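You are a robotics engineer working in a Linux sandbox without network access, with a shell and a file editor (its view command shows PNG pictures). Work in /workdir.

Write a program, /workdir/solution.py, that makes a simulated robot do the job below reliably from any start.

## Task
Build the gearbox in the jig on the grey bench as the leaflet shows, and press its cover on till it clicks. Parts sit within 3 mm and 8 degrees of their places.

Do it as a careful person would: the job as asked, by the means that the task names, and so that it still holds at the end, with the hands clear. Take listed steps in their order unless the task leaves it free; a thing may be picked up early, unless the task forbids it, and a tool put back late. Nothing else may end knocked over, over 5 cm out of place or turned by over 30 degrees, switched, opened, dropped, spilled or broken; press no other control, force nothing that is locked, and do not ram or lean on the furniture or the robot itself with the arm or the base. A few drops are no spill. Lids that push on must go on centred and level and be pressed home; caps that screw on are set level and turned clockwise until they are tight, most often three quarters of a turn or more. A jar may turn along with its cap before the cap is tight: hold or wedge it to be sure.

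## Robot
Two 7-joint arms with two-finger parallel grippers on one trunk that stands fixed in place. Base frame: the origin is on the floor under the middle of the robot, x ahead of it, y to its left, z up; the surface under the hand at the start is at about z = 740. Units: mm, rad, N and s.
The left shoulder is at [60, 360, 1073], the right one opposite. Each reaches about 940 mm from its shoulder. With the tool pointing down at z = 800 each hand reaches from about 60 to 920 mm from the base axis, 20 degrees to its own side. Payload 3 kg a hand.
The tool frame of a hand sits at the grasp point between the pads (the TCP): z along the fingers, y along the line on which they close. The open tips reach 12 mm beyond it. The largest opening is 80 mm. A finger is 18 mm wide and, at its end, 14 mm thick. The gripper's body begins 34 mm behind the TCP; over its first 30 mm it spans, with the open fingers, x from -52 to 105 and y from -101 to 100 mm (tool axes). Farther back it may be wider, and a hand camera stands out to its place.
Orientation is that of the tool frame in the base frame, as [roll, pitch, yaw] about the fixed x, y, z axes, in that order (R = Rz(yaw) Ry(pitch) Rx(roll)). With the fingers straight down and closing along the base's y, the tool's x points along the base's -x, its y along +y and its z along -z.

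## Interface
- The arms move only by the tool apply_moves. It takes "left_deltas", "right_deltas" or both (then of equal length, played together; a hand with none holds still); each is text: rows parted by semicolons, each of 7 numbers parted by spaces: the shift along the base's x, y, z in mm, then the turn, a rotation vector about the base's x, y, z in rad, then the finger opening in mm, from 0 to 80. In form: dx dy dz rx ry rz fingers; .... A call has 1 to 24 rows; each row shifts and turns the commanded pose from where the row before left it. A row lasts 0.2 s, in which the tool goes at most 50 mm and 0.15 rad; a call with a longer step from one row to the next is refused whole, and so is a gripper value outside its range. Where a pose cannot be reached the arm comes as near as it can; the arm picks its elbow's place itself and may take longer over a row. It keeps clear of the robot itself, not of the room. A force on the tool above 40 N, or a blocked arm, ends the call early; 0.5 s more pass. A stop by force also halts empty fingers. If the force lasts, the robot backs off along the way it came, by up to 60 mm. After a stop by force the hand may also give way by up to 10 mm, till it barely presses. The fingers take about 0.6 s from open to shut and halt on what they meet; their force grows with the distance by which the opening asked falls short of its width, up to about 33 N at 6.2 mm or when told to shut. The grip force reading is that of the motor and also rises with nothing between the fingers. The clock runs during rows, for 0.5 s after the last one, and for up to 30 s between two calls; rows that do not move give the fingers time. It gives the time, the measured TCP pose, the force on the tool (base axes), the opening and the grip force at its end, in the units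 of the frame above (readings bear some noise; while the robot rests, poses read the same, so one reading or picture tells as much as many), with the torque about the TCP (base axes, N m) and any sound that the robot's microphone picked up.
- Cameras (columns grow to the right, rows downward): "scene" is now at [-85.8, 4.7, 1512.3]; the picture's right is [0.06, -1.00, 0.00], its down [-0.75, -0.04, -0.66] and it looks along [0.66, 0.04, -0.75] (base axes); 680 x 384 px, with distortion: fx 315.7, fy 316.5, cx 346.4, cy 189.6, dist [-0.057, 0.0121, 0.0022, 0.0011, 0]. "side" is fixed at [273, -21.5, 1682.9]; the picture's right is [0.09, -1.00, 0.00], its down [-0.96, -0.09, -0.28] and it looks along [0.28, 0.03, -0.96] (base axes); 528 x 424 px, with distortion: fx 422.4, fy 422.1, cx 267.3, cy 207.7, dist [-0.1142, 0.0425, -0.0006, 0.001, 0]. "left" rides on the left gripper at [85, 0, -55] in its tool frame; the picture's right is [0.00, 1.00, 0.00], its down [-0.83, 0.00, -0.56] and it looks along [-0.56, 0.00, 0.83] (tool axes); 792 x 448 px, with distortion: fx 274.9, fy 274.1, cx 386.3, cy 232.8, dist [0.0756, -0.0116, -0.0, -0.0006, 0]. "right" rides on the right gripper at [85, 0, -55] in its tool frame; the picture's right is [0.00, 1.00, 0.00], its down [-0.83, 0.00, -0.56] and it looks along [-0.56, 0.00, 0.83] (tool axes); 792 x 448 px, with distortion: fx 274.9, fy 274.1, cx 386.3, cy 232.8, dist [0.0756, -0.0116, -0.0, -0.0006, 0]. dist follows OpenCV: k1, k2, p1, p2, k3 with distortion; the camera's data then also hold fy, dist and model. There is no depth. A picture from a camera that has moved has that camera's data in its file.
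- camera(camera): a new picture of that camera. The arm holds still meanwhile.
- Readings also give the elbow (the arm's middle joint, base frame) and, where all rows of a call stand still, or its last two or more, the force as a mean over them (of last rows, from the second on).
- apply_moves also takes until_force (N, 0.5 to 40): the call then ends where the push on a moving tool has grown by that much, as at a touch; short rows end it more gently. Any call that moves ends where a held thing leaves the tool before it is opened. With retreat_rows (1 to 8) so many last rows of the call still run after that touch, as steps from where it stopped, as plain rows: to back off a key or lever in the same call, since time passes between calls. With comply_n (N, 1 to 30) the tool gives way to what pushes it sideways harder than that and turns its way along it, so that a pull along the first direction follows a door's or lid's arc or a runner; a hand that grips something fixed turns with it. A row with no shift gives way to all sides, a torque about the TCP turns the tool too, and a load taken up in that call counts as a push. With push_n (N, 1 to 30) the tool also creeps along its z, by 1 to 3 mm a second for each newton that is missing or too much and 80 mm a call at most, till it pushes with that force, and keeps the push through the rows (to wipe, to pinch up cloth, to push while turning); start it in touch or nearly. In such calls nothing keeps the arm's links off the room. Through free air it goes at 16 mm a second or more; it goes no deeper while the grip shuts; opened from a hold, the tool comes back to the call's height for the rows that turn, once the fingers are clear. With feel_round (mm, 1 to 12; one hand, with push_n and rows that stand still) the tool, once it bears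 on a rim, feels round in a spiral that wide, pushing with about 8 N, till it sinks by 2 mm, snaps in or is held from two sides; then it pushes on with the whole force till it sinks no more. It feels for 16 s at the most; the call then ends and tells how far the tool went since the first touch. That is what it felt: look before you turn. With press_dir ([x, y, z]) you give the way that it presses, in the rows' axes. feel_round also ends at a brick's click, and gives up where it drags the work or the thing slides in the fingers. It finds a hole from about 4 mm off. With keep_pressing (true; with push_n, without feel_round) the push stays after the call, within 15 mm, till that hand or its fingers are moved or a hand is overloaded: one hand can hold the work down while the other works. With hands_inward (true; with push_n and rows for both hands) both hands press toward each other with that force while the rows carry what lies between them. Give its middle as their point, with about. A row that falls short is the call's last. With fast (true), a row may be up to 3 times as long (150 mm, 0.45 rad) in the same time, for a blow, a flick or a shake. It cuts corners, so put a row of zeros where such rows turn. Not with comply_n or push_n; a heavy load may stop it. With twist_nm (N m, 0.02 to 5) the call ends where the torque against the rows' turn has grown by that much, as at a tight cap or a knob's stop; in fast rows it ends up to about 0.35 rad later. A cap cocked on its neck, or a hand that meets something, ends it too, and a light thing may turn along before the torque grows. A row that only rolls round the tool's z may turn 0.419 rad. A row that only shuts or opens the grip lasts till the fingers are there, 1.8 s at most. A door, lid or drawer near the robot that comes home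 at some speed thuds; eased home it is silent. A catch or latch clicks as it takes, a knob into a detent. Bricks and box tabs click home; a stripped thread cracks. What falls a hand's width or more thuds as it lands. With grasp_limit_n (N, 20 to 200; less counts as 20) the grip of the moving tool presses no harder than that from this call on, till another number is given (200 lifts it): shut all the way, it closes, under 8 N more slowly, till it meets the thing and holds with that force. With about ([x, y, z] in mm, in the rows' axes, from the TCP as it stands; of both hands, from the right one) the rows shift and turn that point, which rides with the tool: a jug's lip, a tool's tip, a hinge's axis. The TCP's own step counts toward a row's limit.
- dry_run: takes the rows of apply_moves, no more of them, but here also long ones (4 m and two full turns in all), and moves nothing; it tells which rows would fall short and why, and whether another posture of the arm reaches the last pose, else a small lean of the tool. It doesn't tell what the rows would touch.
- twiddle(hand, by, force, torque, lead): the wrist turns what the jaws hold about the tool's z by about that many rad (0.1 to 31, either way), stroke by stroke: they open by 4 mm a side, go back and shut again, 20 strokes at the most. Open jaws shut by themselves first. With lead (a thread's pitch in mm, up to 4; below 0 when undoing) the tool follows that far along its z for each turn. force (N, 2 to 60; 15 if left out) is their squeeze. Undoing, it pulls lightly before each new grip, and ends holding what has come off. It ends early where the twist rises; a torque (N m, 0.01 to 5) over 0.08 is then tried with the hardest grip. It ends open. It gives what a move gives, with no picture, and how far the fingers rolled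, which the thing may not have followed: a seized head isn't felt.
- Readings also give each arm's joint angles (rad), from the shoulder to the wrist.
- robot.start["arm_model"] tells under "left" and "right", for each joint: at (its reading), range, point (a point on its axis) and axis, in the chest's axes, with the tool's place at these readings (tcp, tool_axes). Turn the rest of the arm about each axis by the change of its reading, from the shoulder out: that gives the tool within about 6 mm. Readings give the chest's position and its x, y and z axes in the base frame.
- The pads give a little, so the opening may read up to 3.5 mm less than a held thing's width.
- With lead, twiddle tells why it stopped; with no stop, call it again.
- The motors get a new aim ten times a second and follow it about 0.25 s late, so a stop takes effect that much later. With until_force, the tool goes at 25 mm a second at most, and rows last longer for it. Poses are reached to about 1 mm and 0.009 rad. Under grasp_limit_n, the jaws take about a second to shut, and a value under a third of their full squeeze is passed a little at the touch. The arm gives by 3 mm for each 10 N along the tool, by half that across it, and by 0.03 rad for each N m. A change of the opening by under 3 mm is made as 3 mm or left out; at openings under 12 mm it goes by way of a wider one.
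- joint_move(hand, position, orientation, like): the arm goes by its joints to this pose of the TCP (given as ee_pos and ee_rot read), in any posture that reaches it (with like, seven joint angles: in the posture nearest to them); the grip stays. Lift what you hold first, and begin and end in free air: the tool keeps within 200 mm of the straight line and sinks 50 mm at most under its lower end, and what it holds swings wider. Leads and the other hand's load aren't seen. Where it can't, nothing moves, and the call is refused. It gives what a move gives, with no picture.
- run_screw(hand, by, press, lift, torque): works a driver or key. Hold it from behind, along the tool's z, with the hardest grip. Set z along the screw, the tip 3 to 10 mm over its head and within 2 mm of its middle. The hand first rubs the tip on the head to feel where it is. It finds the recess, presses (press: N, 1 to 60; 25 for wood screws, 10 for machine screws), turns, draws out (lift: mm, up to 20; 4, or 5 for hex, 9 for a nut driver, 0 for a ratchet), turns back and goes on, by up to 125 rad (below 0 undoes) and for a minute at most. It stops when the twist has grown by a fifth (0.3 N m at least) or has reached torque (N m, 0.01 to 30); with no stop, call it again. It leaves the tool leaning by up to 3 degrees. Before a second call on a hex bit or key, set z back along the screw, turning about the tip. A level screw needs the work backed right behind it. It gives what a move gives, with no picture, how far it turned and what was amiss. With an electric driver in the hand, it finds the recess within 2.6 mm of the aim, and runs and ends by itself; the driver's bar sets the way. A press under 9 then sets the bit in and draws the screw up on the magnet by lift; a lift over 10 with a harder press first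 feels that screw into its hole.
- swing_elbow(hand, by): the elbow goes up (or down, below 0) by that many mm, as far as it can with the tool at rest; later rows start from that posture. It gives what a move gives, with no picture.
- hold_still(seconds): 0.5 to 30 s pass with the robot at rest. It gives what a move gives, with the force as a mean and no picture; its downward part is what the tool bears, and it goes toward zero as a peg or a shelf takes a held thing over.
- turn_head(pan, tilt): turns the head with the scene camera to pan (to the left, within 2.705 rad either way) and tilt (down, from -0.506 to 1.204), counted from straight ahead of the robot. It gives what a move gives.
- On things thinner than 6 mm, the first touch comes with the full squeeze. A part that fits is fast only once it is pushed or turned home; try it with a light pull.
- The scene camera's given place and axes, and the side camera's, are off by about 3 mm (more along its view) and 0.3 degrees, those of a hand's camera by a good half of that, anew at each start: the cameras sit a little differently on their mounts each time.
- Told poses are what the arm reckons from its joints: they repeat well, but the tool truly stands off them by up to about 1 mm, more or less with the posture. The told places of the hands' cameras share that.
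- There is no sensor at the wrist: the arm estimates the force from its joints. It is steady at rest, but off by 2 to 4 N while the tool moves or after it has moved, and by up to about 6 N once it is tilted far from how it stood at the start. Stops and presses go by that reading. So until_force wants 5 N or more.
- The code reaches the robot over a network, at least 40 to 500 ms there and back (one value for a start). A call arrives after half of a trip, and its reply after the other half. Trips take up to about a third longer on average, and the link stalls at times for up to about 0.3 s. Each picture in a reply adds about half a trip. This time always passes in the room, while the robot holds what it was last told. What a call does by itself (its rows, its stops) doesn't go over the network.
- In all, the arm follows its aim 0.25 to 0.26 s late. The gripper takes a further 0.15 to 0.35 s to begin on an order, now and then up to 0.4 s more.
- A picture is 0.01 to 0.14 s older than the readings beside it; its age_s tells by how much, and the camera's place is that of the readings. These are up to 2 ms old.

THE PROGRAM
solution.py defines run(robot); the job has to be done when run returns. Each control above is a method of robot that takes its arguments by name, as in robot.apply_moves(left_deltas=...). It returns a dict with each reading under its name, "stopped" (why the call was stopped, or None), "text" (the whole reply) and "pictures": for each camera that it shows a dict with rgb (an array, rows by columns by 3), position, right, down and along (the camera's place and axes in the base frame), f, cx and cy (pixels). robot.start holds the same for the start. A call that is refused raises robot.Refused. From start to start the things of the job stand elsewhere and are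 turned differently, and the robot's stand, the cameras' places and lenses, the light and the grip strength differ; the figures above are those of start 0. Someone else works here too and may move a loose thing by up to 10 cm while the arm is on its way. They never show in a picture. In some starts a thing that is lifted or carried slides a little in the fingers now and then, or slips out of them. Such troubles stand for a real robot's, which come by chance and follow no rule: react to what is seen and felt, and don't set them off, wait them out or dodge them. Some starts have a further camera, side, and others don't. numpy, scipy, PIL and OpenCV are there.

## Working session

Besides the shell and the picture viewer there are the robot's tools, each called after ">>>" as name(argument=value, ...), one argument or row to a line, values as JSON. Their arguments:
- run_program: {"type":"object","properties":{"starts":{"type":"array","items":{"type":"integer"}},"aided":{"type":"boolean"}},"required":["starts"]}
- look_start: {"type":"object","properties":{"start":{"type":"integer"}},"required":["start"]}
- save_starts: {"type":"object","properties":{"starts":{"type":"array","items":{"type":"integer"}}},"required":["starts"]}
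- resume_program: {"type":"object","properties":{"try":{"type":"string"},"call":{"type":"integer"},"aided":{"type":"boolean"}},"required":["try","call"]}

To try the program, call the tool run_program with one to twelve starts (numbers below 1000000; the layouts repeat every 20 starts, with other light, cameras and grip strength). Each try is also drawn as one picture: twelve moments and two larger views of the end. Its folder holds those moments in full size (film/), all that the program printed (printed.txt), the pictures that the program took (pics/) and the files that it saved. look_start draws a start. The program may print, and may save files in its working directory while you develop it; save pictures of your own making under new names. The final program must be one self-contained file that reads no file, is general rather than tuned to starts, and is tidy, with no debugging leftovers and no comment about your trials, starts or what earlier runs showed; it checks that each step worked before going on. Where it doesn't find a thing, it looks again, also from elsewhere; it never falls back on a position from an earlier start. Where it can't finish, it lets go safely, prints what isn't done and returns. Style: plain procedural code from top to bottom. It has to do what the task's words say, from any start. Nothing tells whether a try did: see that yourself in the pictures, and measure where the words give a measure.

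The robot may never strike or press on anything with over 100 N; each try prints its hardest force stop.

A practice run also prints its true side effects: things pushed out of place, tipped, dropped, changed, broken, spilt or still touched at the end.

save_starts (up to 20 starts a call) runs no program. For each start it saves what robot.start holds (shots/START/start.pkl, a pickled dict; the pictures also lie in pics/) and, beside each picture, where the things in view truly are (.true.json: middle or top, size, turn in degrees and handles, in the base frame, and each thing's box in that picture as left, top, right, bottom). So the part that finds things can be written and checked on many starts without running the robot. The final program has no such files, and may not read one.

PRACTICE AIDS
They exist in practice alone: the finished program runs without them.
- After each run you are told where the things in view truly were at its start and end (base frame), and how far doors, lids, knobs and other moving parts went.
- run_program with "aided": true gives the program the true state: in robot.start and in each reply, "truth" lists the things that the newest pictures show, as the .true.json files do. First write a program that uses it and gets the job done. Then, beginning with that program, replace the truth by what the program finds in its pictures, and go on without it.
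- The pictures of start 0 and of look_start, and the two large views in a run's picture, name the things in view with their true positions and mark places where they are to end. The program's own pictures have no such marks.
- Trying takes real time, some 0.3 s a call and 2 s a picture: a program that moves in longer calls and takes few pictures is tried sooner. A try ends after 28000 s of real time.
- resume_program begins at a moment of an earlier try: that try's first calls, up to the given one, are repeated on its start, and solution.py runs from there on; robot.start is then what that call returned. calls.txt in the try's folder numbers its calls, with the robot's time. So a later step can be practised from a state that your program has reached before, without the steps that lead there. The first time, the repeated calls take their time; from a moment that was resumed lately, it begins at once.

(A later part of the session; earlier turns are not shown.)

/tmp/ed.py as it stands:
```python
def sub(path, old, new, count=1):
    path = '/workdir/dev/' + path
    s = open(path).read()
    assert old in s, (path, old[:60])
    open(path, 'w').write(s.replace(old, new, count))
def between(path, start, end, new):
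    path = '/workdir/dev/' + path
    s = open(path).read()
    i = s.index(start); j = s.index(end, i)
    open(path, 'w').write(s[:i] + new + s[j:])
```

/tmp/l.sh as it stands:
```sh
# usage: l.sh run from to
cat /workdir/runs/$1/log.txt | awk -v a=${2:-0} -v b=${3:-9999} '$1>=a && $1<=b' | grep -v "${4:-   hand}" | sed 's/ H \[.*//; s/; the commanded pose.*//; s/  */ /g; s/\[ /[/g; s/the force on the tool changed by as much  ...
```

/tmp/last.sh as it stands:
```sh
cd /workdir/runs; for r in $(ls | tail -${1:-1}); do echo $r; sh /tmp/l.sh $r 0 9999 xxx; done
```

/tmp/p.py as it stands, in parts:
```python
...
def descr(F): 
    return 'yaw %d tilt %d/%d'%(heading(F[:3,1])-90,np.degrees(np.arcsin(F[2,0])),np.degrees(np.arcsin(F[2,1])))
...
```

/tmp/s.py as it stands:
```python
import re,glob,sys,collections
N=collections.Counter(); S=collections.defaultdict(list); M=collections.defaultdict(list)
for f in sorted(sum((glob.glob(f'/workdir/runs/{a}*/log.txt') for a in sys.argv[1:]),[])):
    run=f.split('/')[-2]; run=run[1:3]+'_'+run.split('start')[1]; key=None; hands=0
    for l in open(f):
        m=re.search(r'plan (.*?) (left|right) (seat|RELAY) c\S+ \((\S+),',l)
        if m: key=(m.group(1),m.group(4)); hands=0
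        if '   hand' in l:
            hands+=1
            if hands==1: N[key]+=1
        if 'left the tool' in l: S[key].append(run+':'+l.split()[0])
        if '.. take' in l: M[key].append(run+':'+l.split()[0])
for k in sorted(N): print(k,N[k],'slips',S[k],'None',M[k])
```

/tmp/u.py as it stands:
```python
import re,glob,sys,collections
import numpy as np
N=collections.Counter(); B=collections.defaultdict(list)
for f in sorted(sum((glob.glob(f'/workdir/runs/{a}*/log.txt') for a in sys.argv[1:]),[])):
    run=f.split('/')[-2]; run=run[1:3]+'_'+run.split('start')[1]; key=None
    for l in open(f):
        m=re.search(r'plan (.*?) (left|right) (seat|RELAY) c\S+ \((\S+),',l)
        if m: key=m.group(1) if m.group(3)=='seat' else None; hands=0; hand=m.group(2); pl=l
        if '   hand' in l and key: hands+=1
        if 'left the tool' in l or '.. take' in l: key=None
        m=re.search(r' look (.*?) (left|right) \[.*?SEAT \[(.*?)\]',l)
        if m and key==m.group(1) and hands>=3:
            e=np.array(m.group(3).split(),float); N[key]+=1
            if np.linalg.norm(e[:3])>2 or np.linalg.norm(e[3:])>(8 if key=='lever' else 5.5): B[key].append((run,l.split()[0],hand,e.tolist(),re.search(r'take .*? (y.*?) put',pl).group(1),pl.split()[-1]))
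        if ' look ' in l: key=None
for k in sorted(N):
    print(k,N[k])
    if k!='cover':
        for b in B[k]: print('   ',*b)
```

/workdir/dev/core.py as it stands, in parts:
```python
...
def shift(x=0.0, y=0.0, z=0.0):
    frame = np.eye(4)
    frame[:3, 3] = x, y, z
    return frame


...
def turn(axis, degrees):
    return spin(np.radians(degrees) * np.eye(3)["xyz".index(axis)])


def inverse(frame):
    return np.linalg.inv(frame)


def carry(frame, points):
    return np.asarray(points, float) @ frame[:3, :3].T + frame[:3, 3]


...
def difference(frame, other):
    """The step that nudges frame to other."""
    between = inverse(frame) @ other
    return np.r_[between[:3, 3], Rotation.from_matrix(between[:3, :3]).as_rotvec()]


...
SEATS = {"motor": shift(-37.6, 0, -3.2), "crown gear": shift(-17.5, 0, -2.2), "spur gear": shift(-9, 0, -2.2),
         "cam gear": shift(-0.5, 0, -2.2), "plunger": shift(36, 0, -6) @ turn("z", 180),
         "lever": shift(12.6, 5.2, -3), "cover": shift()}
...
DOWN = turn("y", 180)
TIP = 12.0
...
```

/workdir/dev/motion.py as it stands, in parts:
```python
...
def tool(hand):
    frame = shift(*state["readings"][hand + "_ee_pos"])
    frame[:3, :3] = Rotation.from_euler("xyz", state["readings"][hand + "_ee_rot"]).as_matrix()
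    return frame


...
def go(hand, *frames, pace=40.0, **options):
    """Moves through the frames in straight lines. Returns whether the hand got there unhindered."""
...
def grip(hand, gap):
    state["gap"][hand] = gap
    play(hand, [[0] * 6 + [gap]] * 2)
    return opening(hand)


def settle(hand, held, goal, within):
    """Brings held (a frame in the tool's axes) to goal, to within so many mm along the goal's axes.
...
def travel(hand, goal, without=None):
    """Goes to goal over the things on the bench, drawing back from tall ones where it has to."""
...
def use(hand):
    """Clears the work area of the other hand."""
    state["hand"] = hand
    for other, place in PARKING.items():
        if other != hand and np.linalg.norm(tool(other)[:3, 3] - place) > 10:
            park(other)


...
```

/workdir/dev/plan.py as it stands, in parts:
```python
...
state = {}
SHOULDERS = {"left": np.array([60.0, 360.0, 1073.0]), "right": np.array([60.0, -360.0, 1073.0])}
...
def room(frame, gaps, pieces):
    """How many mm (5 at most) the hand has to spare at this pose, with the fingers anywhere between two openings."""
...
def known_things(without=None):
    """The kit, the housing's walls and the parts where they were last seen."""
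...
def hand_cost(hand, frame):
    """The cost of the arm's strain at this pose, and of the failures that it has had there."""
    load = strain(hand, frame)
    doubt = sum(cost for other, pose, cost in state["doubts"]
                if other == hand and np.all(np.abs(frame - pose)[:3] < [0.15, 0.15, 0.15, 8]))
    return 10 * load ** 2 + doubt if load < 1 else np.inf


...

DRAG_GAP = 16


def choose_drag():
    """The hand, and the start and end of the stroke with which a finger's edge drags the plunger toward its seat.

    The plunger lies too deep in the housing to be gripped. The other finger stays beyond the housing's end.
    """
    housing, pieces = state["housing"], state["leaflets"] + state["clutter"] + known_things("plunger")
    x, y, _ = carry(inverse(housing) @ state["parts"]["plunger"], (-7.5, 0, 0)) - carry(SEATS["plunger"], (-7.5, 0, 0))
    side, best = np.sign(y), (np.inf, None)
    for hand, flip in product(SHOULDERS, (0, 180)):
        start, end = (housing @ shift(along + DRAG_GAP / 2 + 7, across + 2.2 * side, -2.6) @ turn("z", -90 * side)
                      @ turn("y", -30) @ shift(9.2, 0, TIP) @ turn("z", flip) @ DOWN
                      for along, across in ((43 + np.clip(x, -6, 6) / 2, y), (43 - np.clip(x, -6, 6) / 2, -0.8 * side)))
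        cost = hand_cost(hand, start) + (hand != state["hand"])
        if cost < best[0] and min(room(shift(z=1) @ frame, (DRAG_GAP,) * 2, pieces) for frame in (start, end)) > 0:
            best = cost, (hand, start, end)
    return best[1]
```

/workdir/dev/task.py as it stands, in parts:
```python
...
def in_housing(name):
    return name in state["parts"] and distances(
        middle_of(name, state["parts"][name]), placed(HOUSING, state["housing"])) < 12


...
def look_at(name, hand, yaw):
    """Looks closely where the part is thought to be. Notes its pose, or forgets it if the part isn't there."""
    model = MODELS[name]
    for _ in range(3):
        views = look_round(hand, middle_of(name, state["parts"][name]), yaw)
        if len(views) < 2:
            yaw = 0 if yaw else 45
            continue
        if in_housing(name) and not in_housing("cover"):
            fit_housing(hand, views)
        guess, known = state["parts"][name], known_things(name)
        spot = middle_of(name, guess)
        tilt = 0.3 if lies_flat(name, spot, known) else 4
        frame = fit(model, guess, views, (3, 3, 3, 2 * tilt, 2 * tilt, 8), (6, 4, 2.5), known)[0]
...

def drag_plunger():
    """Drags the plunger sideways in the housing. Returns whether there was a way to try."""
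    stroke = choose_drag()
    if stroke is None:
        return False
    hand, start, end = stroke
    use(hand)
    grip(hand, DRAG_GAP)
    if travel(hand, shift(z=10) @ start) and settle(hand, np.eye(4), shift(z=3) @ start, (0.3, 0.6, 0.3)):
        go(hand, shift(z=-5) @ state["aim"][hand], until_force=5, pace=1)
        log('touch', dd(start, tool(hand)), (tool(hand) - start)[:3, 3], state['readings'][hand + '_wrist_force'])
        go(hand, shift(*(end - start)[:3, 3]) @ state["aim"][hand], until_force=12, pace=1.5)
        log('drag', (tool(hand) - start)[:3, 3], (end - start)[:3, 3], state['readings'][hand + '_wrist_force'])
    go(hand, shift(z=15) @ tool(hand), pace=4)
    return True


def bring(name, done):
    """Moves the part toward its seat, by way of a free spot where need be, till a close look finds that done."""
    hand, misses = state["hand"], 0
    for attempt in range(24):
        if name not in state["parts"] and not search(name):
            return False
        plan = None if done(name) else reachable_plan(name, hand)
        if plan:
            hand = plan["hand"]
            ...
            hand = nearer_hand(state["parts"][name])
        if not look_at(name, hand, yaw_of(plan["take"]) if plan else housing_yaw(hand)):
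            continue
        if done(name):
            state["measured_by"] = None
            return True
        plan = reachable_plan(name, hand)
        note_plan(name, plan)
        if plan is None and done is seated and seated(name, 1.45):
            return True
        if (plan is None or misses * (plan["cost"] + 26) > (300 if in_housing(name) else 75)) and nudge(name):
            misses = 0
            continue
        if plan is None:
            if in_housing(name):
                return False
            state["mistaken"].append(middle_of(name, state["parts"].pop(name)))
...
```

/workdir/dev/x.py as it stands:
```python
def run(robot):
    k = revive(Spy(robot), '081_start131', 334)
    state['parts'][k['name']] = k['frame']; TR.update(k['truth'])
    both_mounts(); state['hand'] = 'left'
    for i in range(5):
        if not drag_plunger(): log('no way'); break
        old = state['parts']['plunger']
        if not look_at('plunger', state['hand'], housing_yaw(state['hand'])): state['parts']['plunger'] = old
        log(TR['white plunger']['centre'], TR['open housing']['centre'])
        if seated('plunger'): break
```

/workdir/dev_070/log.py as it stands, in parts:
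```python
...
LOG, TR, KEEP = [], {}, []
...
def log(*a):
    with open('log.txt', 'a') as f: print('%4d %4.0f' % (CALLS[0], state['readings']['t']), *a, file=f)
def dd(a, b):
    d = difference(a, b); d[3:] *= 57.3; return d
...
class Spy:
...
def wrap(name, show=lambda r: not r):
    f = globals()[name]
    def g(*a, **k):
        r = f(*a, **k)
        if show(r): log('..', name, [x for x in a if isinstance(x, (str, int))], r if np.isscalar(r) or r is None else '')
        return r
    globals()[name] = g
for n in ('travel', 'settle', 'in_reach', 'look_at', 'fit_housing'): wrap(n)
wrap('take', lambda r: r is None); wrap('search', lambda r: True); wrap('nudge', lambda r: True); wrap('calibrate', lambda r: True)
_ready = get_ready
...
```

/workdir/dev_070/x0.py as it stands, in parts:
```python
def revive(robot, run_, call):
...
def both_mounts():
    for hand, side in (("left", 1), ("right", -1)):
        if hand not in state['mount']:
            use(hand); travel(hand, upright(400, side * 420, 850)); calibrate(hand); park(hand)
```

>>> resume_program(
  try="081_start131",
  call=334,
  aided=true,
)

```text
start 131: the program ran to its end; ended at 503 s after 46 calls; force stops 0; side effects: none; picture: runs/084_start131/film.png
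truly, at the start (base frame, mm): pinion motor middle [700.0, 175.0, 748.0], turned -172.0 degrees; yellow crown gear middle [600.0, 126.0, 745.0], turned 139.0 degrees; blue spur gear middle [625.0, 247.0, 760.0], turned -90.0 degrees; green cam gear middle [625.0, 163.0, 760.0], turned -90.0 degrees; white plunger middle [625.0, -110.0, 757.0], turned 90.0 degrees; black lever middle [715.0, 5.0, 747.0], turned 1.0 degrees; labelled cover middle [674.0, -184.0, 744.0], turned -96.0 degrees; pond disc middle [650.0, -355.0, 754.0], turned -90.0 degrees; orange fish middle [780.0, -310.0, 759.0], turned -140.0 degrees; open housing middle [665.0, 30.0, 754.0], turned -90.0 degrees; orange fish middle [780.0, -354.0, 759.0], turned -90.0 degrees; orange fish middle [780.0, -398.0, 759.0], turned -40.0 degrees; purple fish middle [780.0, -442.0, 759.0], turned -115.0 degrees
truly, at the end (base frame, mm): pinion motor middle [665.0, 69.0, 757.0], turned -90.0 degrees; yellow crown gear middle [666.0, 48.0, 758.0], turned -90.0 degrees; blue spur gear middle [666.0, 40.0, 758.0], turned -91.0 degrees; green cam gear middle [666.0, 31.0, 758.0], turned -90.0 degrees; white plunger middle [666.0, -5.0, 754.0], turned 91.0 degrees; black lever middle [715.0, 5.0, 747.0], turned 1.0 degrees; labelled cover middle [674.0, -184.0, 744.0], turned -96.0 degrees; open housing middle [666.0, 31.0, 754.0], turned -90.0 degrees; orange fish middle [780.0, -310.0, 759.0], turned -140.0 degrees; gearbox leaflet middle [896.0, 80.0, 873.0], turned -96.0 degrees; pond disc middle [650.0, -355.0, 754.0], turned -90.0 degrees; orange fish middle [780.0, -354.0, 759.0], turned -90.0 degrees; orange fish middle [780.0, -398.0, 759.0], turned -40.0 degrees; game motor middle [616.0, -731.0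, 748.0], turned -4.0 degrees; purple fish middle [780.0, -442.0, 759.0], turned -115.0 degrees; game tub middle [665.0, -569.0, 755.0], turned -90.0 degrees
```

```bash
cd /workdir; sh /tmp/last.sh 1
```

```text
084_start131
 7 433 .. calibrate ['right'] 0.94810504
 19 452 touch [0.3 -0.7 0.1 0.3 -0.5 0.3] [-0.2 -0.7 -0.3] [-2.6, -0.8, 2.6]
 20 454 drag [5.8 -0.8 0. ] [4.4 0.7 -0. ] [-1.7, -2.6, 8.5]
 29 468 look plunger left ['0.78', '0.78'] SEAT [1.7 1.3 1.1 -84.3 -1.9 -2.4] T[0. 0.4 -1.1] y90 t84
 29 468 [664.0, -3.0, 754.0] [665.0, 31.0, 754.0]
 36 488 touch [0.1 -0.2 0.4 -0.5 0.1 0.2] [0.1 -0.2 -0.4] [-3.4, 0.9, 2.0]
 37 489 drag [1.6 -1.7 -0.4] [2.2 -1.7 -0. ] [-4.1, 0.1, 2.2]
 46 502 look plunger left ['0.87'] SEAT [0.1 -0.4 0.4 -84.4 -1.4 0.2] T[0.3 0.3 -0.2] y91 t84
 46 502 [666.0, -5.0, 754.0] [666.0, 31.0, 754.0]
 46 502 no way
```

```bash
cd /tmp; cat > e.py <<'E'
from ed import *
s=open('/workdir/dev/plan.py').read()
s=s[:s.index('DRAG_GAP = 16')]+'''DRAG_GAP = 16


def choose_drag():
    """The hand, and the start and end of the stroke with which a finger's edge drags the plunger toward its seat.

    The other finger stays beyond the housing's end. A plunger that lies on its side is first slid to one wall, and
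    then rolled back from there.
    """
    seat, pieces = state["housing"] @ SEATS["plunger"], state["leaflets"] + state["clutter"] + known_things("plunger")
    x, y, _, roll = difference(seat @ shift(-7), state["parts"]["plunger"] @ shift(-7))[:4]
    x, back = np.clip(x, -5, 5), np.sign(roll) * (abs(roll) > 0.5)
    if y * back < -2.5:
        way, leans = back, (30, 45, -45, -55)
        stroke = (0, y + 1.2 * way, 3.6), (0, y + 8 * way, 2.2)
    else:
        way, leans = np.sign(-4 * back - y), (-30, -45, 45, 55)
        stroke = (x / 2, np.clip(y - 2 * way, -5.8, 5.8), 3.4), (-x / 2, -4 * back - 1.2 * way, 3.4)
    best = np.inf, None
    for hand, flip, lean in product(SHOULDERS, (0, 180), leans):
        start, end = (seat @ shift(*point) @ shift(-14 - DRAG_GAP / 2) @ turn("z", 90 * way) @ turn("y", lean)
                      @ shift(-9.2 * np.sign(lean), 0, TIP) @ turn("z", flip) @ DOWN for point in stroke)
        cost = hand_cost(hand, start) + (hand != state["hand"]) + abs(lean - leans[0]) % 90 / 5 + abs(lean) / 20
        if cost < best[0] and room(shift(z=1) @ start, (DRAG_GAP, DRAG_GAP), pieces) > 0:
            best = cost, (hand, start, end)
    return best[1]
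'''
open('/workdir/dev/plan.py','w').write(s)
sub('task.py', "log('touch', dd(start, tool(hand)),", "log('touch', hand, descr(start),")
E
python e.py; cd /workdir; sed -i 's/range(5)/range(7)/' dev/x.py; sh build.sh dev/x0.py dev/x.py
```

```text
(no output)
```

>>> resume_program(
  try="081_start131",
  call=334,
  aided=true,
)

```text
start 131: the program ran to its end; ended at 659 s after 142 calls; force stops 0; side effects: none; picture: runs/085_start131/film.png
truly, at the start (base frame, mm): pinion motor middle [700.0, 175.0, 748.0], turned -172.0 degrees; yellow crown gear middle [600.0, 126.0, 745.0], turned 139.0 degrees; blue spur gear middle [625.0, 247.0, 760.0], turned -90.0 degrees; green cam gear middle [625.0, 163.0, 760.0], turned -90.0 degrees; white plunger middle [625.0, -110.0, 757.0], turned 90.0 degrees; black lever middle [715.0, 5.0, 747.0], turned 1.0 degrees; labelled cover middle [674.0, -184.0, 744.0], turned -96.0 degrees; pond disc middle [650.0, -355.0, 754.0], turned -90.0 degrees; orange fish middle [780.0, -310.0, 759.0], turned -140.0 degrees; open housing middle [665.0, 30.0, 754.0], turned -90.0 degrees; orange fish middle [780.0, -354.0, 759.0], turned -90.0 degrees; orange fish middle [780.0, -398.0, 759.0], turned -40.0 degrees; purple fish middle [780.0, -442.0, 759.0], turned -115.0 degrees
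truly, at the end (base frame, mm): pinion motor middle [664.0, 68.0, 757.0], turned -90.0 degrees; yellow crown gear middle [665.0, 48.0, 758.0], turned -90.0 degrees; blue spur gear middle [665.0, 39.0, 758.0], turned -91.0 degrees; green cam gear middle [665.0, 30.0, 758.0], turned -91.0 degrees; white plunger middle [661.0, -6.0, 755.0], turned 90.0 degrees; black lever middle [715.0, 5.0, 747.0], turned 1.0 degrees; labelled cover middle [674.0, -184.0, 744.0], turned -96.0 degrees; open housing middle [665.0, 30.0, 754.0], turned -90.0 degrees; gearbox leaflet middle [896.0, 80.0, 873.0], turned -96.0 degrees; orange fish middle [780.0, -310.0, 759.0], turned -140.0 degrees; pond disc middle [650.0, -355.0, 754.0], turned -90.0 degrees; orange fish middle [780.0, -354.0, 759.0], turned -90.0 degrees
```

```bash
cd /workdir; sh /tmp/last.sh 1
```

```text
085_start131
 7 433 .. calibrate ['right'] 0.9511724
 27 458 !!  {'until_force': 5} stopped in row 5 (right hand): touch
 27 460 touch right [660.1 -26.8 772.8] y0 p30 r0 [0.9 -0.3 0.8] [2.0, -2.8, 1.0]
 28 462 drag [7.1 0. -1.6] [6.8 -0. -1.4] [1.0, -2.3, -1.0]
 37 476 look plunger right ['0.91'] SEAT [0. 1.7 0.4 -84.4 0.2 -0.1] T[0.3 0.3 -0.7] y90 t84
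 37 476 [663.0, -5.0, 754.0] [665.0, 31.0, 754.0]
 44 488 !!  {'until_force': 5} stopped in row 5 (right hand): touch
 44 490 touch right [662.7 -27.3 772.7] y0 p30 r0 [0.5 0.3 -0.2] [0.1, -0.3, 0.3]
 45 491 drag [-3.4 0.8 0.4] [-3.1 0. 0. ] [0.6, -2.3, -0.1]
 54 505 look plunger right ['0.97'] SEAT [0.2 3.6 0.3 -117.4 -0.3 -1.7] T[-0. 0.2 -0.3] y90 t111
 54 505 [661.0, -5.0, 754.0] [665.0, 31.0, 754.0]
 63 520 !!  {'until_force': 5} stopped in row 5 (right hand): touch
 63 521 touch right [660.2 -27.4 772.6] y0 p30 r0 [0.5 0.1 0.8] [0.7, -3.0, 1.8]
 64 523 drag [6.9 -0. -0.9] [6.8 -0. -1.4] [-1.2, -2.8, 1.9]
 73 537 look plunger right ['0.94'] SEAT [0.4 1. 0.2 -84.4 0.8 0.1] T[0.5 0. -0.6] y90 t84
 73 537 [664.0, -5.0, 754.0] [665.0, 31.0, 754.0]
 82 554 touch right [663.6 -27.1 772.7] y0 p30 r0 [0.6 0.2 -0.1] [-0.5, -2.1, 4.6]
 83 555 drag [-3. -0.1 0.1] [-3.7 -0.3 0. ] [0.7, -1.4, 7.4]
 92 569 look plunger right ['0.97'] SEAT [0.3 3.2 0.2 -117.4 0.2 -0.7] T[0.5 -0.4 -0.4] y90 t117
 92 569 [662.0, -6.0, 754.0] [665.0, 30.0, 754.0]
 96 579 !!  {'until_force': 5} stopped in row 6 (right hand): touch
 96 580 touch right [660.7 -27.9 772.8] y0 p30 r0 [0.8 -0.7 0.3] [0.2, -3.9, 1.2]
 97 582 drag [7.4 -1.1 -0.6] [6.8 -0. -1.4] [-3.2, -2.7, 2.2]
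 106 596 look plunger right ['0.94'] SEAT [0.1 -0.5 0.2 -84.4 -1.3 1.8] T[-0. -0.6 -0.3] y92 t84
 106 596 [666.0, -6.0, 754.0] [666.0, 30.0, 754.0]
 118 614 !!  {'until_force': 5} stopped in row 6 (right hand): touch
 118 615 touch right [666.4 -27.4 772.4] y179 p44 r0 [0.3 -0.1 -0.3] [-0.5, 1.5, 1.3]
 119 617 drag [-5.7 0.2 -0. ] [-5.5 -0.1 0. ] [-1.8, 1.7, 2.2]
 128 632 look plunger right ['0.99'] SEAT [-0. 1.6 0.3 -117.4 -1.5 1.4] T[0.1 -0.1 -0.6] y92 t117
 128 632 [664.0, -6.0, 754.0] [666.0, 30.0, 754.0]
 132 643 touch right [664.2 -27.9 772.6] y0 p30 r0 [1.2 0.5 0.4] [1.9, -3.5, 3.4]
 133 644 drag [-1.9 0.5 0.7] [-3.4 0. 0. ] [4.2, -2.9, 8.6]
 142 658 look plunger right ['0.76', '0.70'] SEAT [-0.4 3.3 1.6 4.7 0.5 178.9] T[-0.1 -0. -1.1] y90 t152
 142 658 [661.0, -6.0, 755.0] [665.0, 30.0, 754.0]
```

```bash
cd /tmp; cat > e.py <<'E'
from ed import *
between('plan.py', '    if y * back < -2.5:', '    best = np.inf, None\n    for hand, flip, lean', '''    if y * back < 0:
        way, leans = back, (30, 45, -45, -55)
        stroke = (0, y, 3.9), (0, 6 * way, 2.7)
    else:
        way, leans = np.sign(-4 * back - y), (-30, -45, 45, 55)
        stroke = (x / 2, np.clip(y - 2 * way, -5.8, 5.8), 3.4), (-x / 2, -4 * back - 1.2 * way, 3.4)
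''')
between('task.py', '        go(hand, shift(z=-5) @ state["aim"][hand], until_force=5, pace=1)', "        log('drag'", '''        pressed = shift(z=-4.5) @ state["aim"][hand]
        go(hand, pressed, shift(*(end - start)[:3, 3]) @ pressed, until_force=16, pace=1.5)
        log(hand, descr(start))
''')
E
python e.py; cd /workdir; sed -i 's/range(7)/range(5)/' dev/x.py; sh build.sh dev/x0.py dev/x.py
```

```text
(no output)
```

>>> resume_program(
  try="081_start131",
  call=334,
  aided=true,
)

```text
start 131: the program ran to its end; ended at 607 s after 112 calls; force stops 0; side effects: none; picture: runs/086_start131/film.png
truly, at the start (base frame, mm): pinion motor middle [700.0, 175.0, 748.0], turned -172.0 degrees; yellow crown gear middle [600.0, 126.0, 745.0], turned 139.0 degrees; blue spur gear middle [625.0, 247.0, 760.0], turned -90.0 degrees; green cam gear middle [625.0, 163.0, 760.0], turned -90.0 degrees; white plunger middle [625.0, -110.0, 757.0], turned 90.0 degrees; black lever middle [715.0, 5.0, 747.0], turned 1.0 degrees; labelled cover middle [674.0, -184.0, 744.0], turned -96.0 degrees; pond disc middle [650.0, -355.0, 754.0], turned -90.0 degrees; orange fish middle [780.0, -310.0, 759.0], turned -140.0 degrees; open housing middle [665.0, 30.0, 754.0], turned -90.0 degrees; orange fish middle [780.0, -354.0, 759.0], turned -90.0 degrees; orange fish middle [780.0, -398.0, 759.0], turned -40.0 degrees; purple fish middle [780.0, -442.0, 759.0], turned -115.0 degrees
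truly, at the end (base frame, mm): pinion motor middle [665.0, 68.0, 757.0], turned -90.0 degrees; yellow crown gear middle [666.0, 48.0, 758.0], turned -90.0 degrees; blue spur gear middle [665.0, 40.0, 758.0], turned -91.0 degrees; green cam gear middle [665.0, 31.0, 758.0], turned -91.0 degrees; white plunger middle [663.0, -6.0, 754.0], turned 94.0 degrees; black lever middle [715.0, 5.0, 747.0], turned 1.0 degrees; labelled cover middle [674.0, -184.0, 744.0], turned -96.0 degrees; open housing middle [665.0, 31.0, 754.0], turned -90.0 degrees; gearbox leaflet middle [896.0, 80.0, 873.0], turned -96.0 degrees; orange fish middle [780.0, -310.0, 759.0], turned -140.0 degrees; pond disc middle [650.0, -355.0, 754.0], turned -90.0 degrees; orange fish middle [780.0, -354.0, 759.0], turned -90.0 degrees
```

```bash
cd /workdir; sh /tmp/last.sh 1
```

```text
086_start131
 7 433 .. calibrate ['right'] 0.9511724
 28 462 right [658.9 -26.8 773.1] y0 p30 r0
 28 462 drag [9.6 -0.1 -2.7] [9.6 -0. -1.3] [0.0, -0.8, 0.8]
 37 476 look plunger right ['0.94'] SEAT [-0.1 2.4 0.2 -84.4 2. -0.1] T[-0. -0.6 -0.5] y89 t84
 37 476 [663.0, -6.0, 754.0] [665.0, 31.0, 754.0]
 54 502 right [661. -27.2 773.2] y0 p30 r0
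 54 502 drag [8.4 0.1 -1.2] [8.6 -0. -1.3] [0.0, -0.6, 5.9]
 63 516 look plunger right ['0.94'] SEAT [-0.4 -0.6 0.3 -84.3 -2.8 2.8] T[-0.3 -0.2 -0.6] y94 t84
 63 516 [666.0, -6.0, 754.0] [666.0, 31.0, 754.0]
 71 533 right [666.8 -27.5 772.7] y179 p44 r0
 71 533 drag [-5.4 0. -0. ] [-5.8 0.4 0. ] [-0.7, 0.2, 3.4]
 80 547 look plunger right ['0.95'] SEAT [-0.4 2.2 0.3 -84.4 -1.8 3.7] T[0.8 -0.4 -0.7] y94 t84
 80 547 [663.0, -6.0, 754.0] [665.0, 31.0, 754.0]
 85 561 right [660.6 -27.2 773.3] y0 p30 r0
 85 561 drag [7.4 0.6 -0.9] [7.8 -0.1 -1.3] [-4.3, -2.2, 5.7]
 94 575 look plunger right ['0.95'] SEAT [-0.1 -0.8 0.2 -84.3 -2.9 3.7] T[0.5 -0.2 -0.7] y95 t84
 94 575 [667.0, -6.0, 754.0] [666.0, 31.0, 754.0]
 103 592 right [667.1 -27.6 772.8] y-179 p44 r0
 103 592 drag [-5.8 -0.3 -0.1] [-6.1 0.1 0. ] [-0.7, 0.7, 2.9]
 112 607 look plunger right ['0.92'] SEAT [-0. 1.7 0.4 -84.3 -2.6 3.5] T[0. -0.2 -0.7] y94 t84
 112 607 [663.0, -6.0, 754.0] [665.0, 31.0, 754.0]
```

```bash
cd /tmp; cat > e.py <<'E'
from ed import *
s=open('/workdir/dev/plan.py').read()
s=s[:s.index('DRAG_GAP = 16')]+'''DRAG_GAP = 16


def choose_drag():
    """The hand, and the start and end of the stroke with which a finger's edge drags the plunger toward its seat.

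    The other finger stays beyond the housing's end.
    """
    seat, pieces = state["housing"] @ SEATS["plunger"], state["leaflets"] + state["clutter"] + known_things("plunger")
    x, y, _ = np.clip(carry(inverse(seat) @ state["parts"]["plunger"], (-7, 0, 0)) + (7, 0, 0), -3.8, 3.8)
    side, best = np.sign(y), (np.inf, None)
    for hand, flip, lean in product(SHOULDERS, (0, 180), (-30, -45, 45, 55)):
        start, end = (seat @ shift(along - 14 - DRAG_GAP / 2, across, 3.4) @ turn("z", -90 * side) @ turn("y", lean)
                      @ shift(-9.2 * np.sign(lean), 0, TIP) @ turn("z", flip) @ DOWN
                      for along, across in ((x / 2, y + 2 * side), (-x / 2, side)))
        cost = hand_cost(hand, start) + (hand != state["hand"]) + abs(lean) / 5
        if cost < best[0] and room(shift(z=1) @ start, (DRAG_GAP, DRAG_GAP), pieces) > 0:
            best = cost, (hand, start, end)
    return best[1]
'''
open('/workdir/dev/plan.py','w').write(s)
E
python e.py; cd /workdir; sh /tmp/l.sh 070_start107 320 640
```

```text
 320 467 look plunger right ['1.00'] SEAT [0.3 0.4 0.5 -0.2 -0.6 -0.1] T[-0.2 0.2 -0.7] y90 t0
 336 488 look lever right ['0.74', '0.70'] at [678.3 -75.2 749.3]  T[-0.5 -0.2 0.3] y-20 t25
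 338 488 plan lever right seat c3.9 (6.4, 12.4) take [683.3 -76.5 760.1] y160 p-15 r2 put [620.9 -133.5 775.2] y90 p5 r0 drop 6.0
 356 520 !!  {} stopped in row 8 (right hand): the held thing left the tool
 356 523 .. travel ['right', 'lever'] False
 367 535 look lever right ['0.05', '0.88'] at [660.1 -78.8 743.1]  T[0.5 -0.3 0.1] y-65 t90
 374 555 look lever right ['0.88'] at [660. -78.8 743. ]  T[0.5 -0.3 0.3] y-65 t90
 374 555 NO PLAN lever
 379 568 .. nudge ['lever'] True
 381 573 .. travel ['right'] False
 385 578 look lever right ['0.18'] at [658.1 -64.1 745.2]  T[-1.6 4.9 -3. ] y-24 t90
 385 578 .. look_at ['lever', 'right'] False
 416 639 look lever right ['0.70', '0.65'] at [654.1 -61.4 743.5]  T[-0.4 0.1 0. ] y-24 t90
 416 639 .. search ['lever'] True
 423 659 look lever right ['0.83', '0.78'] at [653.7 -60.9 743.1]  T[0. -0.4 0.3] y-24 t90
 423 659 NO PLAN lever
 428 681 .. nudge ['lever'] True
 435 690 look lever right ['0.08', '0.77'] at [658.4 -34.8 743.7]  T[0.3 -0.6 -0.3] y-25 t90
 437 690 plan lever right RELAY c69.1 (28.6, 34.6) take [665. -33.8 757. ] y91 p42 r3 put [301.5 -125.8 756.1] y0 p-42 r0 drop -3.0
 464 747 look lever right ['0.94'] at [312.8 -119.5 749.3]  T[0.1 -1.1 0.4] y-89 t25
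 466 747 plan lever right seat c2.3 (6.4, 12.4) take [313. -126. 759.6] y91 p-22 r0 put [620.9 -134.8 774.3] y90 p0 r0 drop 5.0
 505 798 look lever right ['0.78', '0.73', '0.24'] SEAT [-0.9 0.2 0.6 0.7 1.8 0.9] T[0.3 -1.6 -0. ] y-89 t0
 512 820 look motor right ['0.88'] SEAT [0. -0.4 1.9 44.4 -0.9 0.8] T[0.4 -0.3 -0.4] y-90 t49
 512 820 NO PLAN motor
 520 842 !!  {'until_force': 8} stopped in row 5 (left hand): touch
 521 845 .. nudge ['motor'] True
 530 862 look motor right ['0.85'] SEAT [0.3 -1.3 2.4 57.4 -0.9 1.2] T[0.6 0.9 -0.7] y-90 t66
 530 862 NO PLAN motor
 535 876 !!  {'until_force': 8} stopped in row 6 (left hand): touch
 536 880 .. nudge ['motor'] True
 544 895 look motor right ['0.45'] SEAT [0.5 -3.8 2.4 -126.5 -4.8 2.6] T[0.3 0. -1.1] y-90 t98
 544 895 NO PLAN motor
 550 911 !!  {'until_force': 8} stopped in row 4 (left hand): touch
 551 914 .. nudge ['motor'] True
 560 932 look motor right ['0.49'] SEAT [0.3 -1.3 2.8 -110.2 -1. -3.8] T[1.8 0.7 -1.2] y-91 t98
 560 932 NO PLAN motor
 566 948 !!  {'until_force': 8} stopped in row 6 (left hand): touch
 567 952 .. nudge ['motor'] True
 576 970 look motor right ['0.25'] SEAT [-0.2 -4.6 3.6 -93.3 -3.5 -3.2] T[6.9 0.1 -2. ] y-91 t82
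 576 970 .. look_at ['motor', 'right'] False
 607 1022 look motor right ['0.86'] SEAT [-0.5 2.5 1.8 81.3 -1.6 0. ] T[-0.7 0.3 0.1] y-91 t82
 607 1022 .. search ['motor'] True
 614 1033 look motor right ['0.80'] SEAT [-0.3 2.7 2. 85.2 -1.5 0.2] T[-0.4 -0.1 -0.2] y-91 t82
 614 1033 NO PLAN motor
 618 1041 !!  {'until_force': 8} stopped in row 8 (right hand): touch
 619 1045 .. nudge ['motor'] True
 626 1055 look motor right ['0.46'] SEAT [0.3 -2.5 1.4 -107.5 -4. 2.7] T[1. -0.1 0.4] y-90 t114
 626 1055 NO PLAN motor
 631 1071 !!  {'until_force': 8} stopped in row 5 (left hand): touch
 632 1074 .. nudge ['motor'] True
 640 1090 look motor right ['0.54'] SEAT [0.4 -3. 1.3 -104. -2.6 1.5] T[0.6 0.1 0.3] y-90 t114
 640 1090 NO PLAN motor
```

```bash
cd /tmp; cat > e.py <<'E'
from ed import *
between('task.py', 'def drag_plunger():', 'def bring(name, done):', '''def drag_plunger():
    """Drags the plunger sideways in the housing, where it lies too deep to be gripped. Returns whether there was a way."""
    stroke = choose_drag()
    if stroke is None:
        return False
    hand, start, end = stroke
    use(hand)
    grip(hand, DRAG_GAP)
    if travel(hand, shift(z=10) @ start) and settle(hand, np.eye(4), shift(z=3) @ start, (0.3, 0.6, 0.3)):
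        pressed = shift(z=-4.3) @ state["aim"][hand]
        go(hand, pressed, shift(*(end - start)[:3, 3]) @ pressed, until_force=14, pace=1.5)
    go(hand, shift(z=15) @ tool(hand), pace=4)
    return True


''')
sub('task.py', '''        if plan is None and done is seated and seated(name, 1.45):''', '''        if plan is None and name == "plunger" and in_housing(name) and attempt < 12 and drag_plunger():
            continue
        if plan is None and done is seated and seated(name, 1.45):''')
sub('log.py', "wrap('nudge', lambda r: True);", "wrap('nudge', lambda r: True); wrap('drag_plunger', lambda r: True);")
E
python e.py; cd /workdir; cat > dev/x.py <<'E'
def run(robot):
    k = revive(Spy(robot), '070_start107', 512)
    state['parts'][k['name']] = k['frame']; TR.update(k['truth'])
    both_mounts(); state['hand'] = 'right'
    global seated
    s = seated
    seated = lambda name, leniency=1: s(name, 0.6)
    log(bring('plunger', seated), bring('lever', s))
E
sh build.sh dev/x0.py dev/x.py
```

```text
(no output)
```

>>> resume_program(
  try="070_start107",
  call=512,
  aided=true,
)

```text
start 107: the program ran to its end; ended at 873 s after 32 calls; force stops 0; side effects: none; picture: runs/087_start107/film.png
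truly, at the start (base frame, mm): pinion motor middle [540.0, 194.0, 748.0], turned 160.0 degrees; yellow crown gear middle [727.0, 16.0, 745.0], turned 161.0 degrees; blue spur gear middle [575.0, 97.0, 760.0], turned -90.0 degrees; green cam gear middle [575.0, 13.0, 760.0], turned -90.0 degrees; white plunger middle [575.0, -260.0, 757.0], turned 90.0 degrees; black lever middle [682.0, -77.0, 747.0], turned -20.0 degrees; labelled cover middle [628.0, -328.0, 744.0], turned -96.0 degrees; pond disc middle [600.0, -505.0, 754.0], turned -90.0 degrees; orange fish middle [730.0, -460.0, 759.0], turned -140.0 degrees; orange fish middle [730.0, -504.0, 759.0], turned -90.0 degrees; open housing middle [615.0, -120.0, 754.0], turned -90.0 degrees; orange fish middle [730.0, -548.0, 759.0], turned -40.0 degrees; purple fish middle [730.0, -592.0, 759.0], turned -115.0 degrees
truly, at the end (base frame, mm): pinion motor middle [615.0, -83.0, 759.0], turned -90.0 degrees; yellow crown gear middle [616.0, -102.0, 758.0], turned -91.0 degrees; blue spur gear middle [616.0, -111.0, 758.0], turned -91.0 degrees; green cam gear middle [616.0, -119.0, 758.0], turned -90.0 degrees; white plunger middle [616.0, -157.0, 754.0], turned 89.0 degrees; black lever middle [621.0, -138.0, 757.0], turned -89.0 degrees; labelled cover middle [628.0, -328.0, 744.0], turned -96.0 degrees; open housing middle [616.0, -120.0, 754.0], turned -90.0 degrees; gearbox leaflet middle [892.0, -193.0, 873.0], turned -95.0 degrees; orange fish middle [730.0, -460.0, 759.0], turned -140.0 degrees; pond disc middle [600.0, -505.0, 754.0], turned -90.0 degrees; orange fish middle [730.0, -504.0, 759.0], turned -90.0 degrees
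```

```bash
cd /workdir; sh /tmp/last.sh 1
```

```text
087_start107
 8 830 look plunger right ['0.99'] SEAT [0.6 2.4 0.4 -0.2 0.5 -2.7] T[0.2 -0.7 -0.7] y87 t0
 8 830 NO PLAN plunger
 18 850 .. drag_plunger [] True
 26 864 look plunger right ['1.01'] SEAT [-0.3 -0.1 0.5 -0.2 0.3 -0.6] T[0.4 -0.8 -1. ] y89 t0
 32 872 look lever right ['0.78', '0.76', '0.37'] SEAT [-0.8 0.1 -0.1 -1.3 -0.1 0.1] T[-0. -1.2 0.1] y-89 t0
 32 872 True True
```

```bash
cd /workdir; python /tmp/s.py 081; python /tmp/u.py 081; for s in 120 121 122 123 124 125 126 127 128 129 130; do echo "== $s"; sh /tmp/l.sh 081_start$s | grep -E '!!|\.\. |NO PLAN' | grep -v -E "calibrate|touch|snap" | cut -c1-110; done
```

```text
('cam gear', '11.7') 13 slips ['81_128:273', '81_131:229'] None []
('cam gear', '12.2') 13 slips ['81_130:295'] None ['81_130:297']
('cover', '24') 15 slips [] None ['81_120:447', '81_124:542', '81_128:612']
('cover', '72.1') 4 slips [] None []
('crown gear', '13.8') 6 slips [] None []
('crown gear', '2.2') 12 slips [] None []
('lever', '13') 1 slips [] None []
('lever', '28.6') 4 slips ['81_130:447'] None ['81_130:417']
('lever', '6.4') 13 slips [] None []
('motor', '20') 14 slips [] None []
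('plunger', '7.5') 12 slips ['81_128:439', '81_131:320'] None []
('spur gear', '2.3') 14 slips ['81_124:227', '81_128:167'] None []
cam gear 12
cover 11
crown gear 12
lever 11
motor 12
plunger 10
spur gear 12
== 120
 447 580 .. take ['cover'] None
== 121
== 122
== 123
== 124
 227 288 !!  {} stopped in row 11 (left hand): the held thing left the tool
 227 291 .. travel ['left', 'spur gear'] False
 542 660 .. take ['cover'] None
== 125
== 126
 381 493 .. in_reach ['right'] False
== 127
== 128
 167 226 !!  {} stopped in row 6 (left hand): the held thing left the tool
 167 228 .. travel ['left', 'spur gear'] False
 179 239 .. look_at ['spur gear', 'left'] False
 207 276 .. search ['spur gear'] True
 273 347 !!  {} stopped in row 3 (left hand): the held thing left the tool
 273 348 .. travel ['left', 'cam gear'] False
 286 365 .. look_at ['cam gear', 'left'] False
 315 408 .. search ['cam gear'] True
 439 539 !!  {'until_force': 8} stopped in row 2 (left hand): the held thing left the tool
 612 757 .. take ['cover'] None
== 129
== 130
 295 356 !!  {} stopped in row 5 (left hand): the held thing left the tool
 297 360 .. take ['cam gear'] None
 417 514 .. take ['lever'] None
 447 558 !!  {} stopped in row 7 (right hand): the held thing left the tool
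 447 560 .. travel ['right', 'lever'] False
```

```bash
cd /workdir; python /tmp/s.py 055 063 070 076 081 | grep -E "plunger|lever|motor|cover"; sh /tmp/l.sh 081_start128 415 455 xxx; sh /tmp/l.sh 081_start131 296 334 xxx; sed -n 299,322p runs/081_start131/calls.txt | tr '\n' ';'; sh /tmp/l.sh 081_start120 436 462 xxx;  sh /tmp/l.sh 081_start124 530 555 xxx
```

```text
('cover', '24') 63 slips ['55_74:796', '63_95:458'] None ['63_95:460', '70_102:574', '81_120:447', '81_124:542', '81_128:612']
('cover', '72.1') 21 slips [] None ['55_72:448', '55_72:465', '55_72:505', '55_72:712']
('lever', '13') 3 slips [] None []
('lever', '28.6') 13 slips ['76_110:411', '81_130:447'] None ['63_85:358', '81_130:417']
('lever', '6.4') 57 slips ['55_74:350', '70_107:356', '76_116:405'] None ['55_80:425']
('motor', '20') 80 slips ['55_73:75', '63_84:71', '70_97:66', '70_97:102', '70_97:174'] None ['55_73:77', '55_81:54', '76_109:57', '76_114:56']
('motor', '31') 4 slips [] None []
('plunger', '30') 5 slips [] None []
('plunger', '7.5') 54 slips ['55_76:374', '81_128:439', '81_131:320'] None ['55_76:376']
 415 515 look plunger left ['0.96'] at [574.1 -159.7 756.2]  T[0.9 -0.2 0.8] y90 t0
 417 515 plan plunger left seat c1.6 (7.5, 13.5) take [574.1 -157.5 767.7] y-90 p0 r0 put [614.4 -53.8 772.4] y-90 p0 r0 drop 7.5
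 420 520 hand [-0. -0.2 -0.9] [0. 0. 0.1] 0.85 gap 14.1 T[0.9 -0.2 0.8] y90 t0 
 433 533 hand [-0. -0. -1.] [-0. 0. -0.] 0.64 gap 6.3 T[1. -0.2 0.8] y90 t2 
 436 537 hand [0. 1.8 -1.8] [-0.1 0. -0.1] 0.77 gap 6.3 T[1. -0.3 2.2] y90 t4 Hagain [-0.1 0.2 0.1] 0.69
 439 539 !!  {'until_force': 8} stopped in row 2 (left hand): the held thing left the tool
 454 556 look plunger left ['0.95'] SEAT [0.4 -0.4 0.6 -0.2 -0.8 0.1] T[1.3 -0.3 -0.2] y90 t0
 296 379 look plunger left ['1.00'] at [624.7 -109.9 756.7]  T[0.3 -0. 0.3] y90 t0
 298 379 plan plunger left seat c1.7 (7.5, 13.5) take [624.7 -107.6 768.2] y-90 p-1 r0 put [664.6 -2.9 773. ] y-90 p0 r0 drop 7.5
 301 384 hand [0.3 -0.1 -0.9] [-0. -0.1 0.1] 0.90 gap 13.9 T[0.3 -0. 0.3] y90 t0 
 307 391 hand [0.1 0. 0. ] [-0. -0. -0.1] 0.64 gap 6.7 T[0.6 -0. 0.3] y90 t0 
 310 395 hand [0.1 0.2 -1.7] [-0. 0. -0.] 0.75 gap 6.7 T[-0.3 0.8 0.1] y90 t1 Hagain [0.2 0.1 -0. ] 0.78
 320 404 !!  {} stopped in row 2 (left hand): the held thing left the tool
 320 405 .. settle ['left'] False
 334 421 look plunger left ['0.90'] SEAT [-0.7 3.5 0.4 -117.4 0.1 -0.8] T[0.2 -0.4 -0.6] y90 t111
 334 421 NO PLAN plunger
299 382.4 s apply_moves;300 384.5 s apply_moves;301 384.6 s camera;302 386.2 s apply_moves;303 387.2 s apply_moves;304 388.3 s apply_moves;305 389.3 s apply_moves;306 390.8 s apply_moves;307 390.9 s camera;308 392.5 s apply_moves;309 394.7 s apply_moves;310 394.8 s camera;311 396.1 s apply_moves;312 397.1 s apply_moves;313 398.1 s apply_moves;314 399.2 s apply_moves;315 400.2 s apply_moves;316 401.2 s apply_moves;317 402.3 s apply_moves;318 403.3 s apply_moves;319 404.3 s apply_moves;320 405.3 s apply_moves;321 406.6 s apply_moves;322 407.6 s apply_moves; 445 577 hand [-0.2 1.5 -0.8] [-0.7 0.3 -0.5] 0.93 gap 23.1 T[-0. -0.1 1.5] y-69 t3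 
 447 580 .. take ['cover'] None
 457 589 look cover right ['1.02'] at [713.6 -112.5 740.3]  T[0.4 -0.5 -1. ] y-67 t0
 459 589 plan cover right seat c0.0 (24, 30) take [705.7 -94.2 755.7] y113 p0 r0 put [614.6 0.7 777.7] y90 p0 r0 drop 2.3
 462 594 hand [-0.1 -0.1 0.7] [-0.1 0.4 -0.1] 0.97 gap 30.4 T[0.4 -0.5 -1. ] y-67 t0 
 537 653 look cover right ['0.75', '0.25', '0.18'] at [474.2 30.4 740.6]  T[7.7 68.6 -1.3] y-93 t0
 539 653 plan cover right seat c0.0 (24, 30) take [474.5 33.3 756.2] y89 p0 r0 put [665.1 33.5 778.1] y90 p0 r0 drop 2.3
 542 660 hand [-2. -1.8 -3.2] [-0.2 -0.1 -1. ] 0.16 gap 29.4 T[7.7 68.6 -1.3] y-93 t0 
 542 660 .. take ['cover'] None
 552 670 look cover right ['0.21', '0.97'] at [482.4 98.8 741.1]  T[-0.3 0.2 -1.8] y-93 t0
```

```bash
cd /tmp; cat > e.py <<'E'
from ed import *
sub('task.py', '''    for _ in range(3):
        if (settle(hand, held, shift(z=5) @ goal, (0.8, 0.4, 1)) and go(hand, shift(z=-5) @ state["aim"][hand], until_force=8)
                and settle(hand, held, goal, (0.4, 0.2, 0.5))):''', '''    within = np.array((0.7, 0.5, 0.6) if name == "plunger" else (0.4, 0.2, 0.5))
    for _ in range(3):
        if (settle(hand, held, shift(z=5) @ goal, 2 * within) and go(hand, shift(z=-5) @ state["aim"][hand], until_force=8)
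                and settle(hand, held, goal, within)):''')
E
python e.py; cd /workdir; sh build.sh; rm -rf dev_081; cp -r dev dev_081
```

```text
(no output)
```

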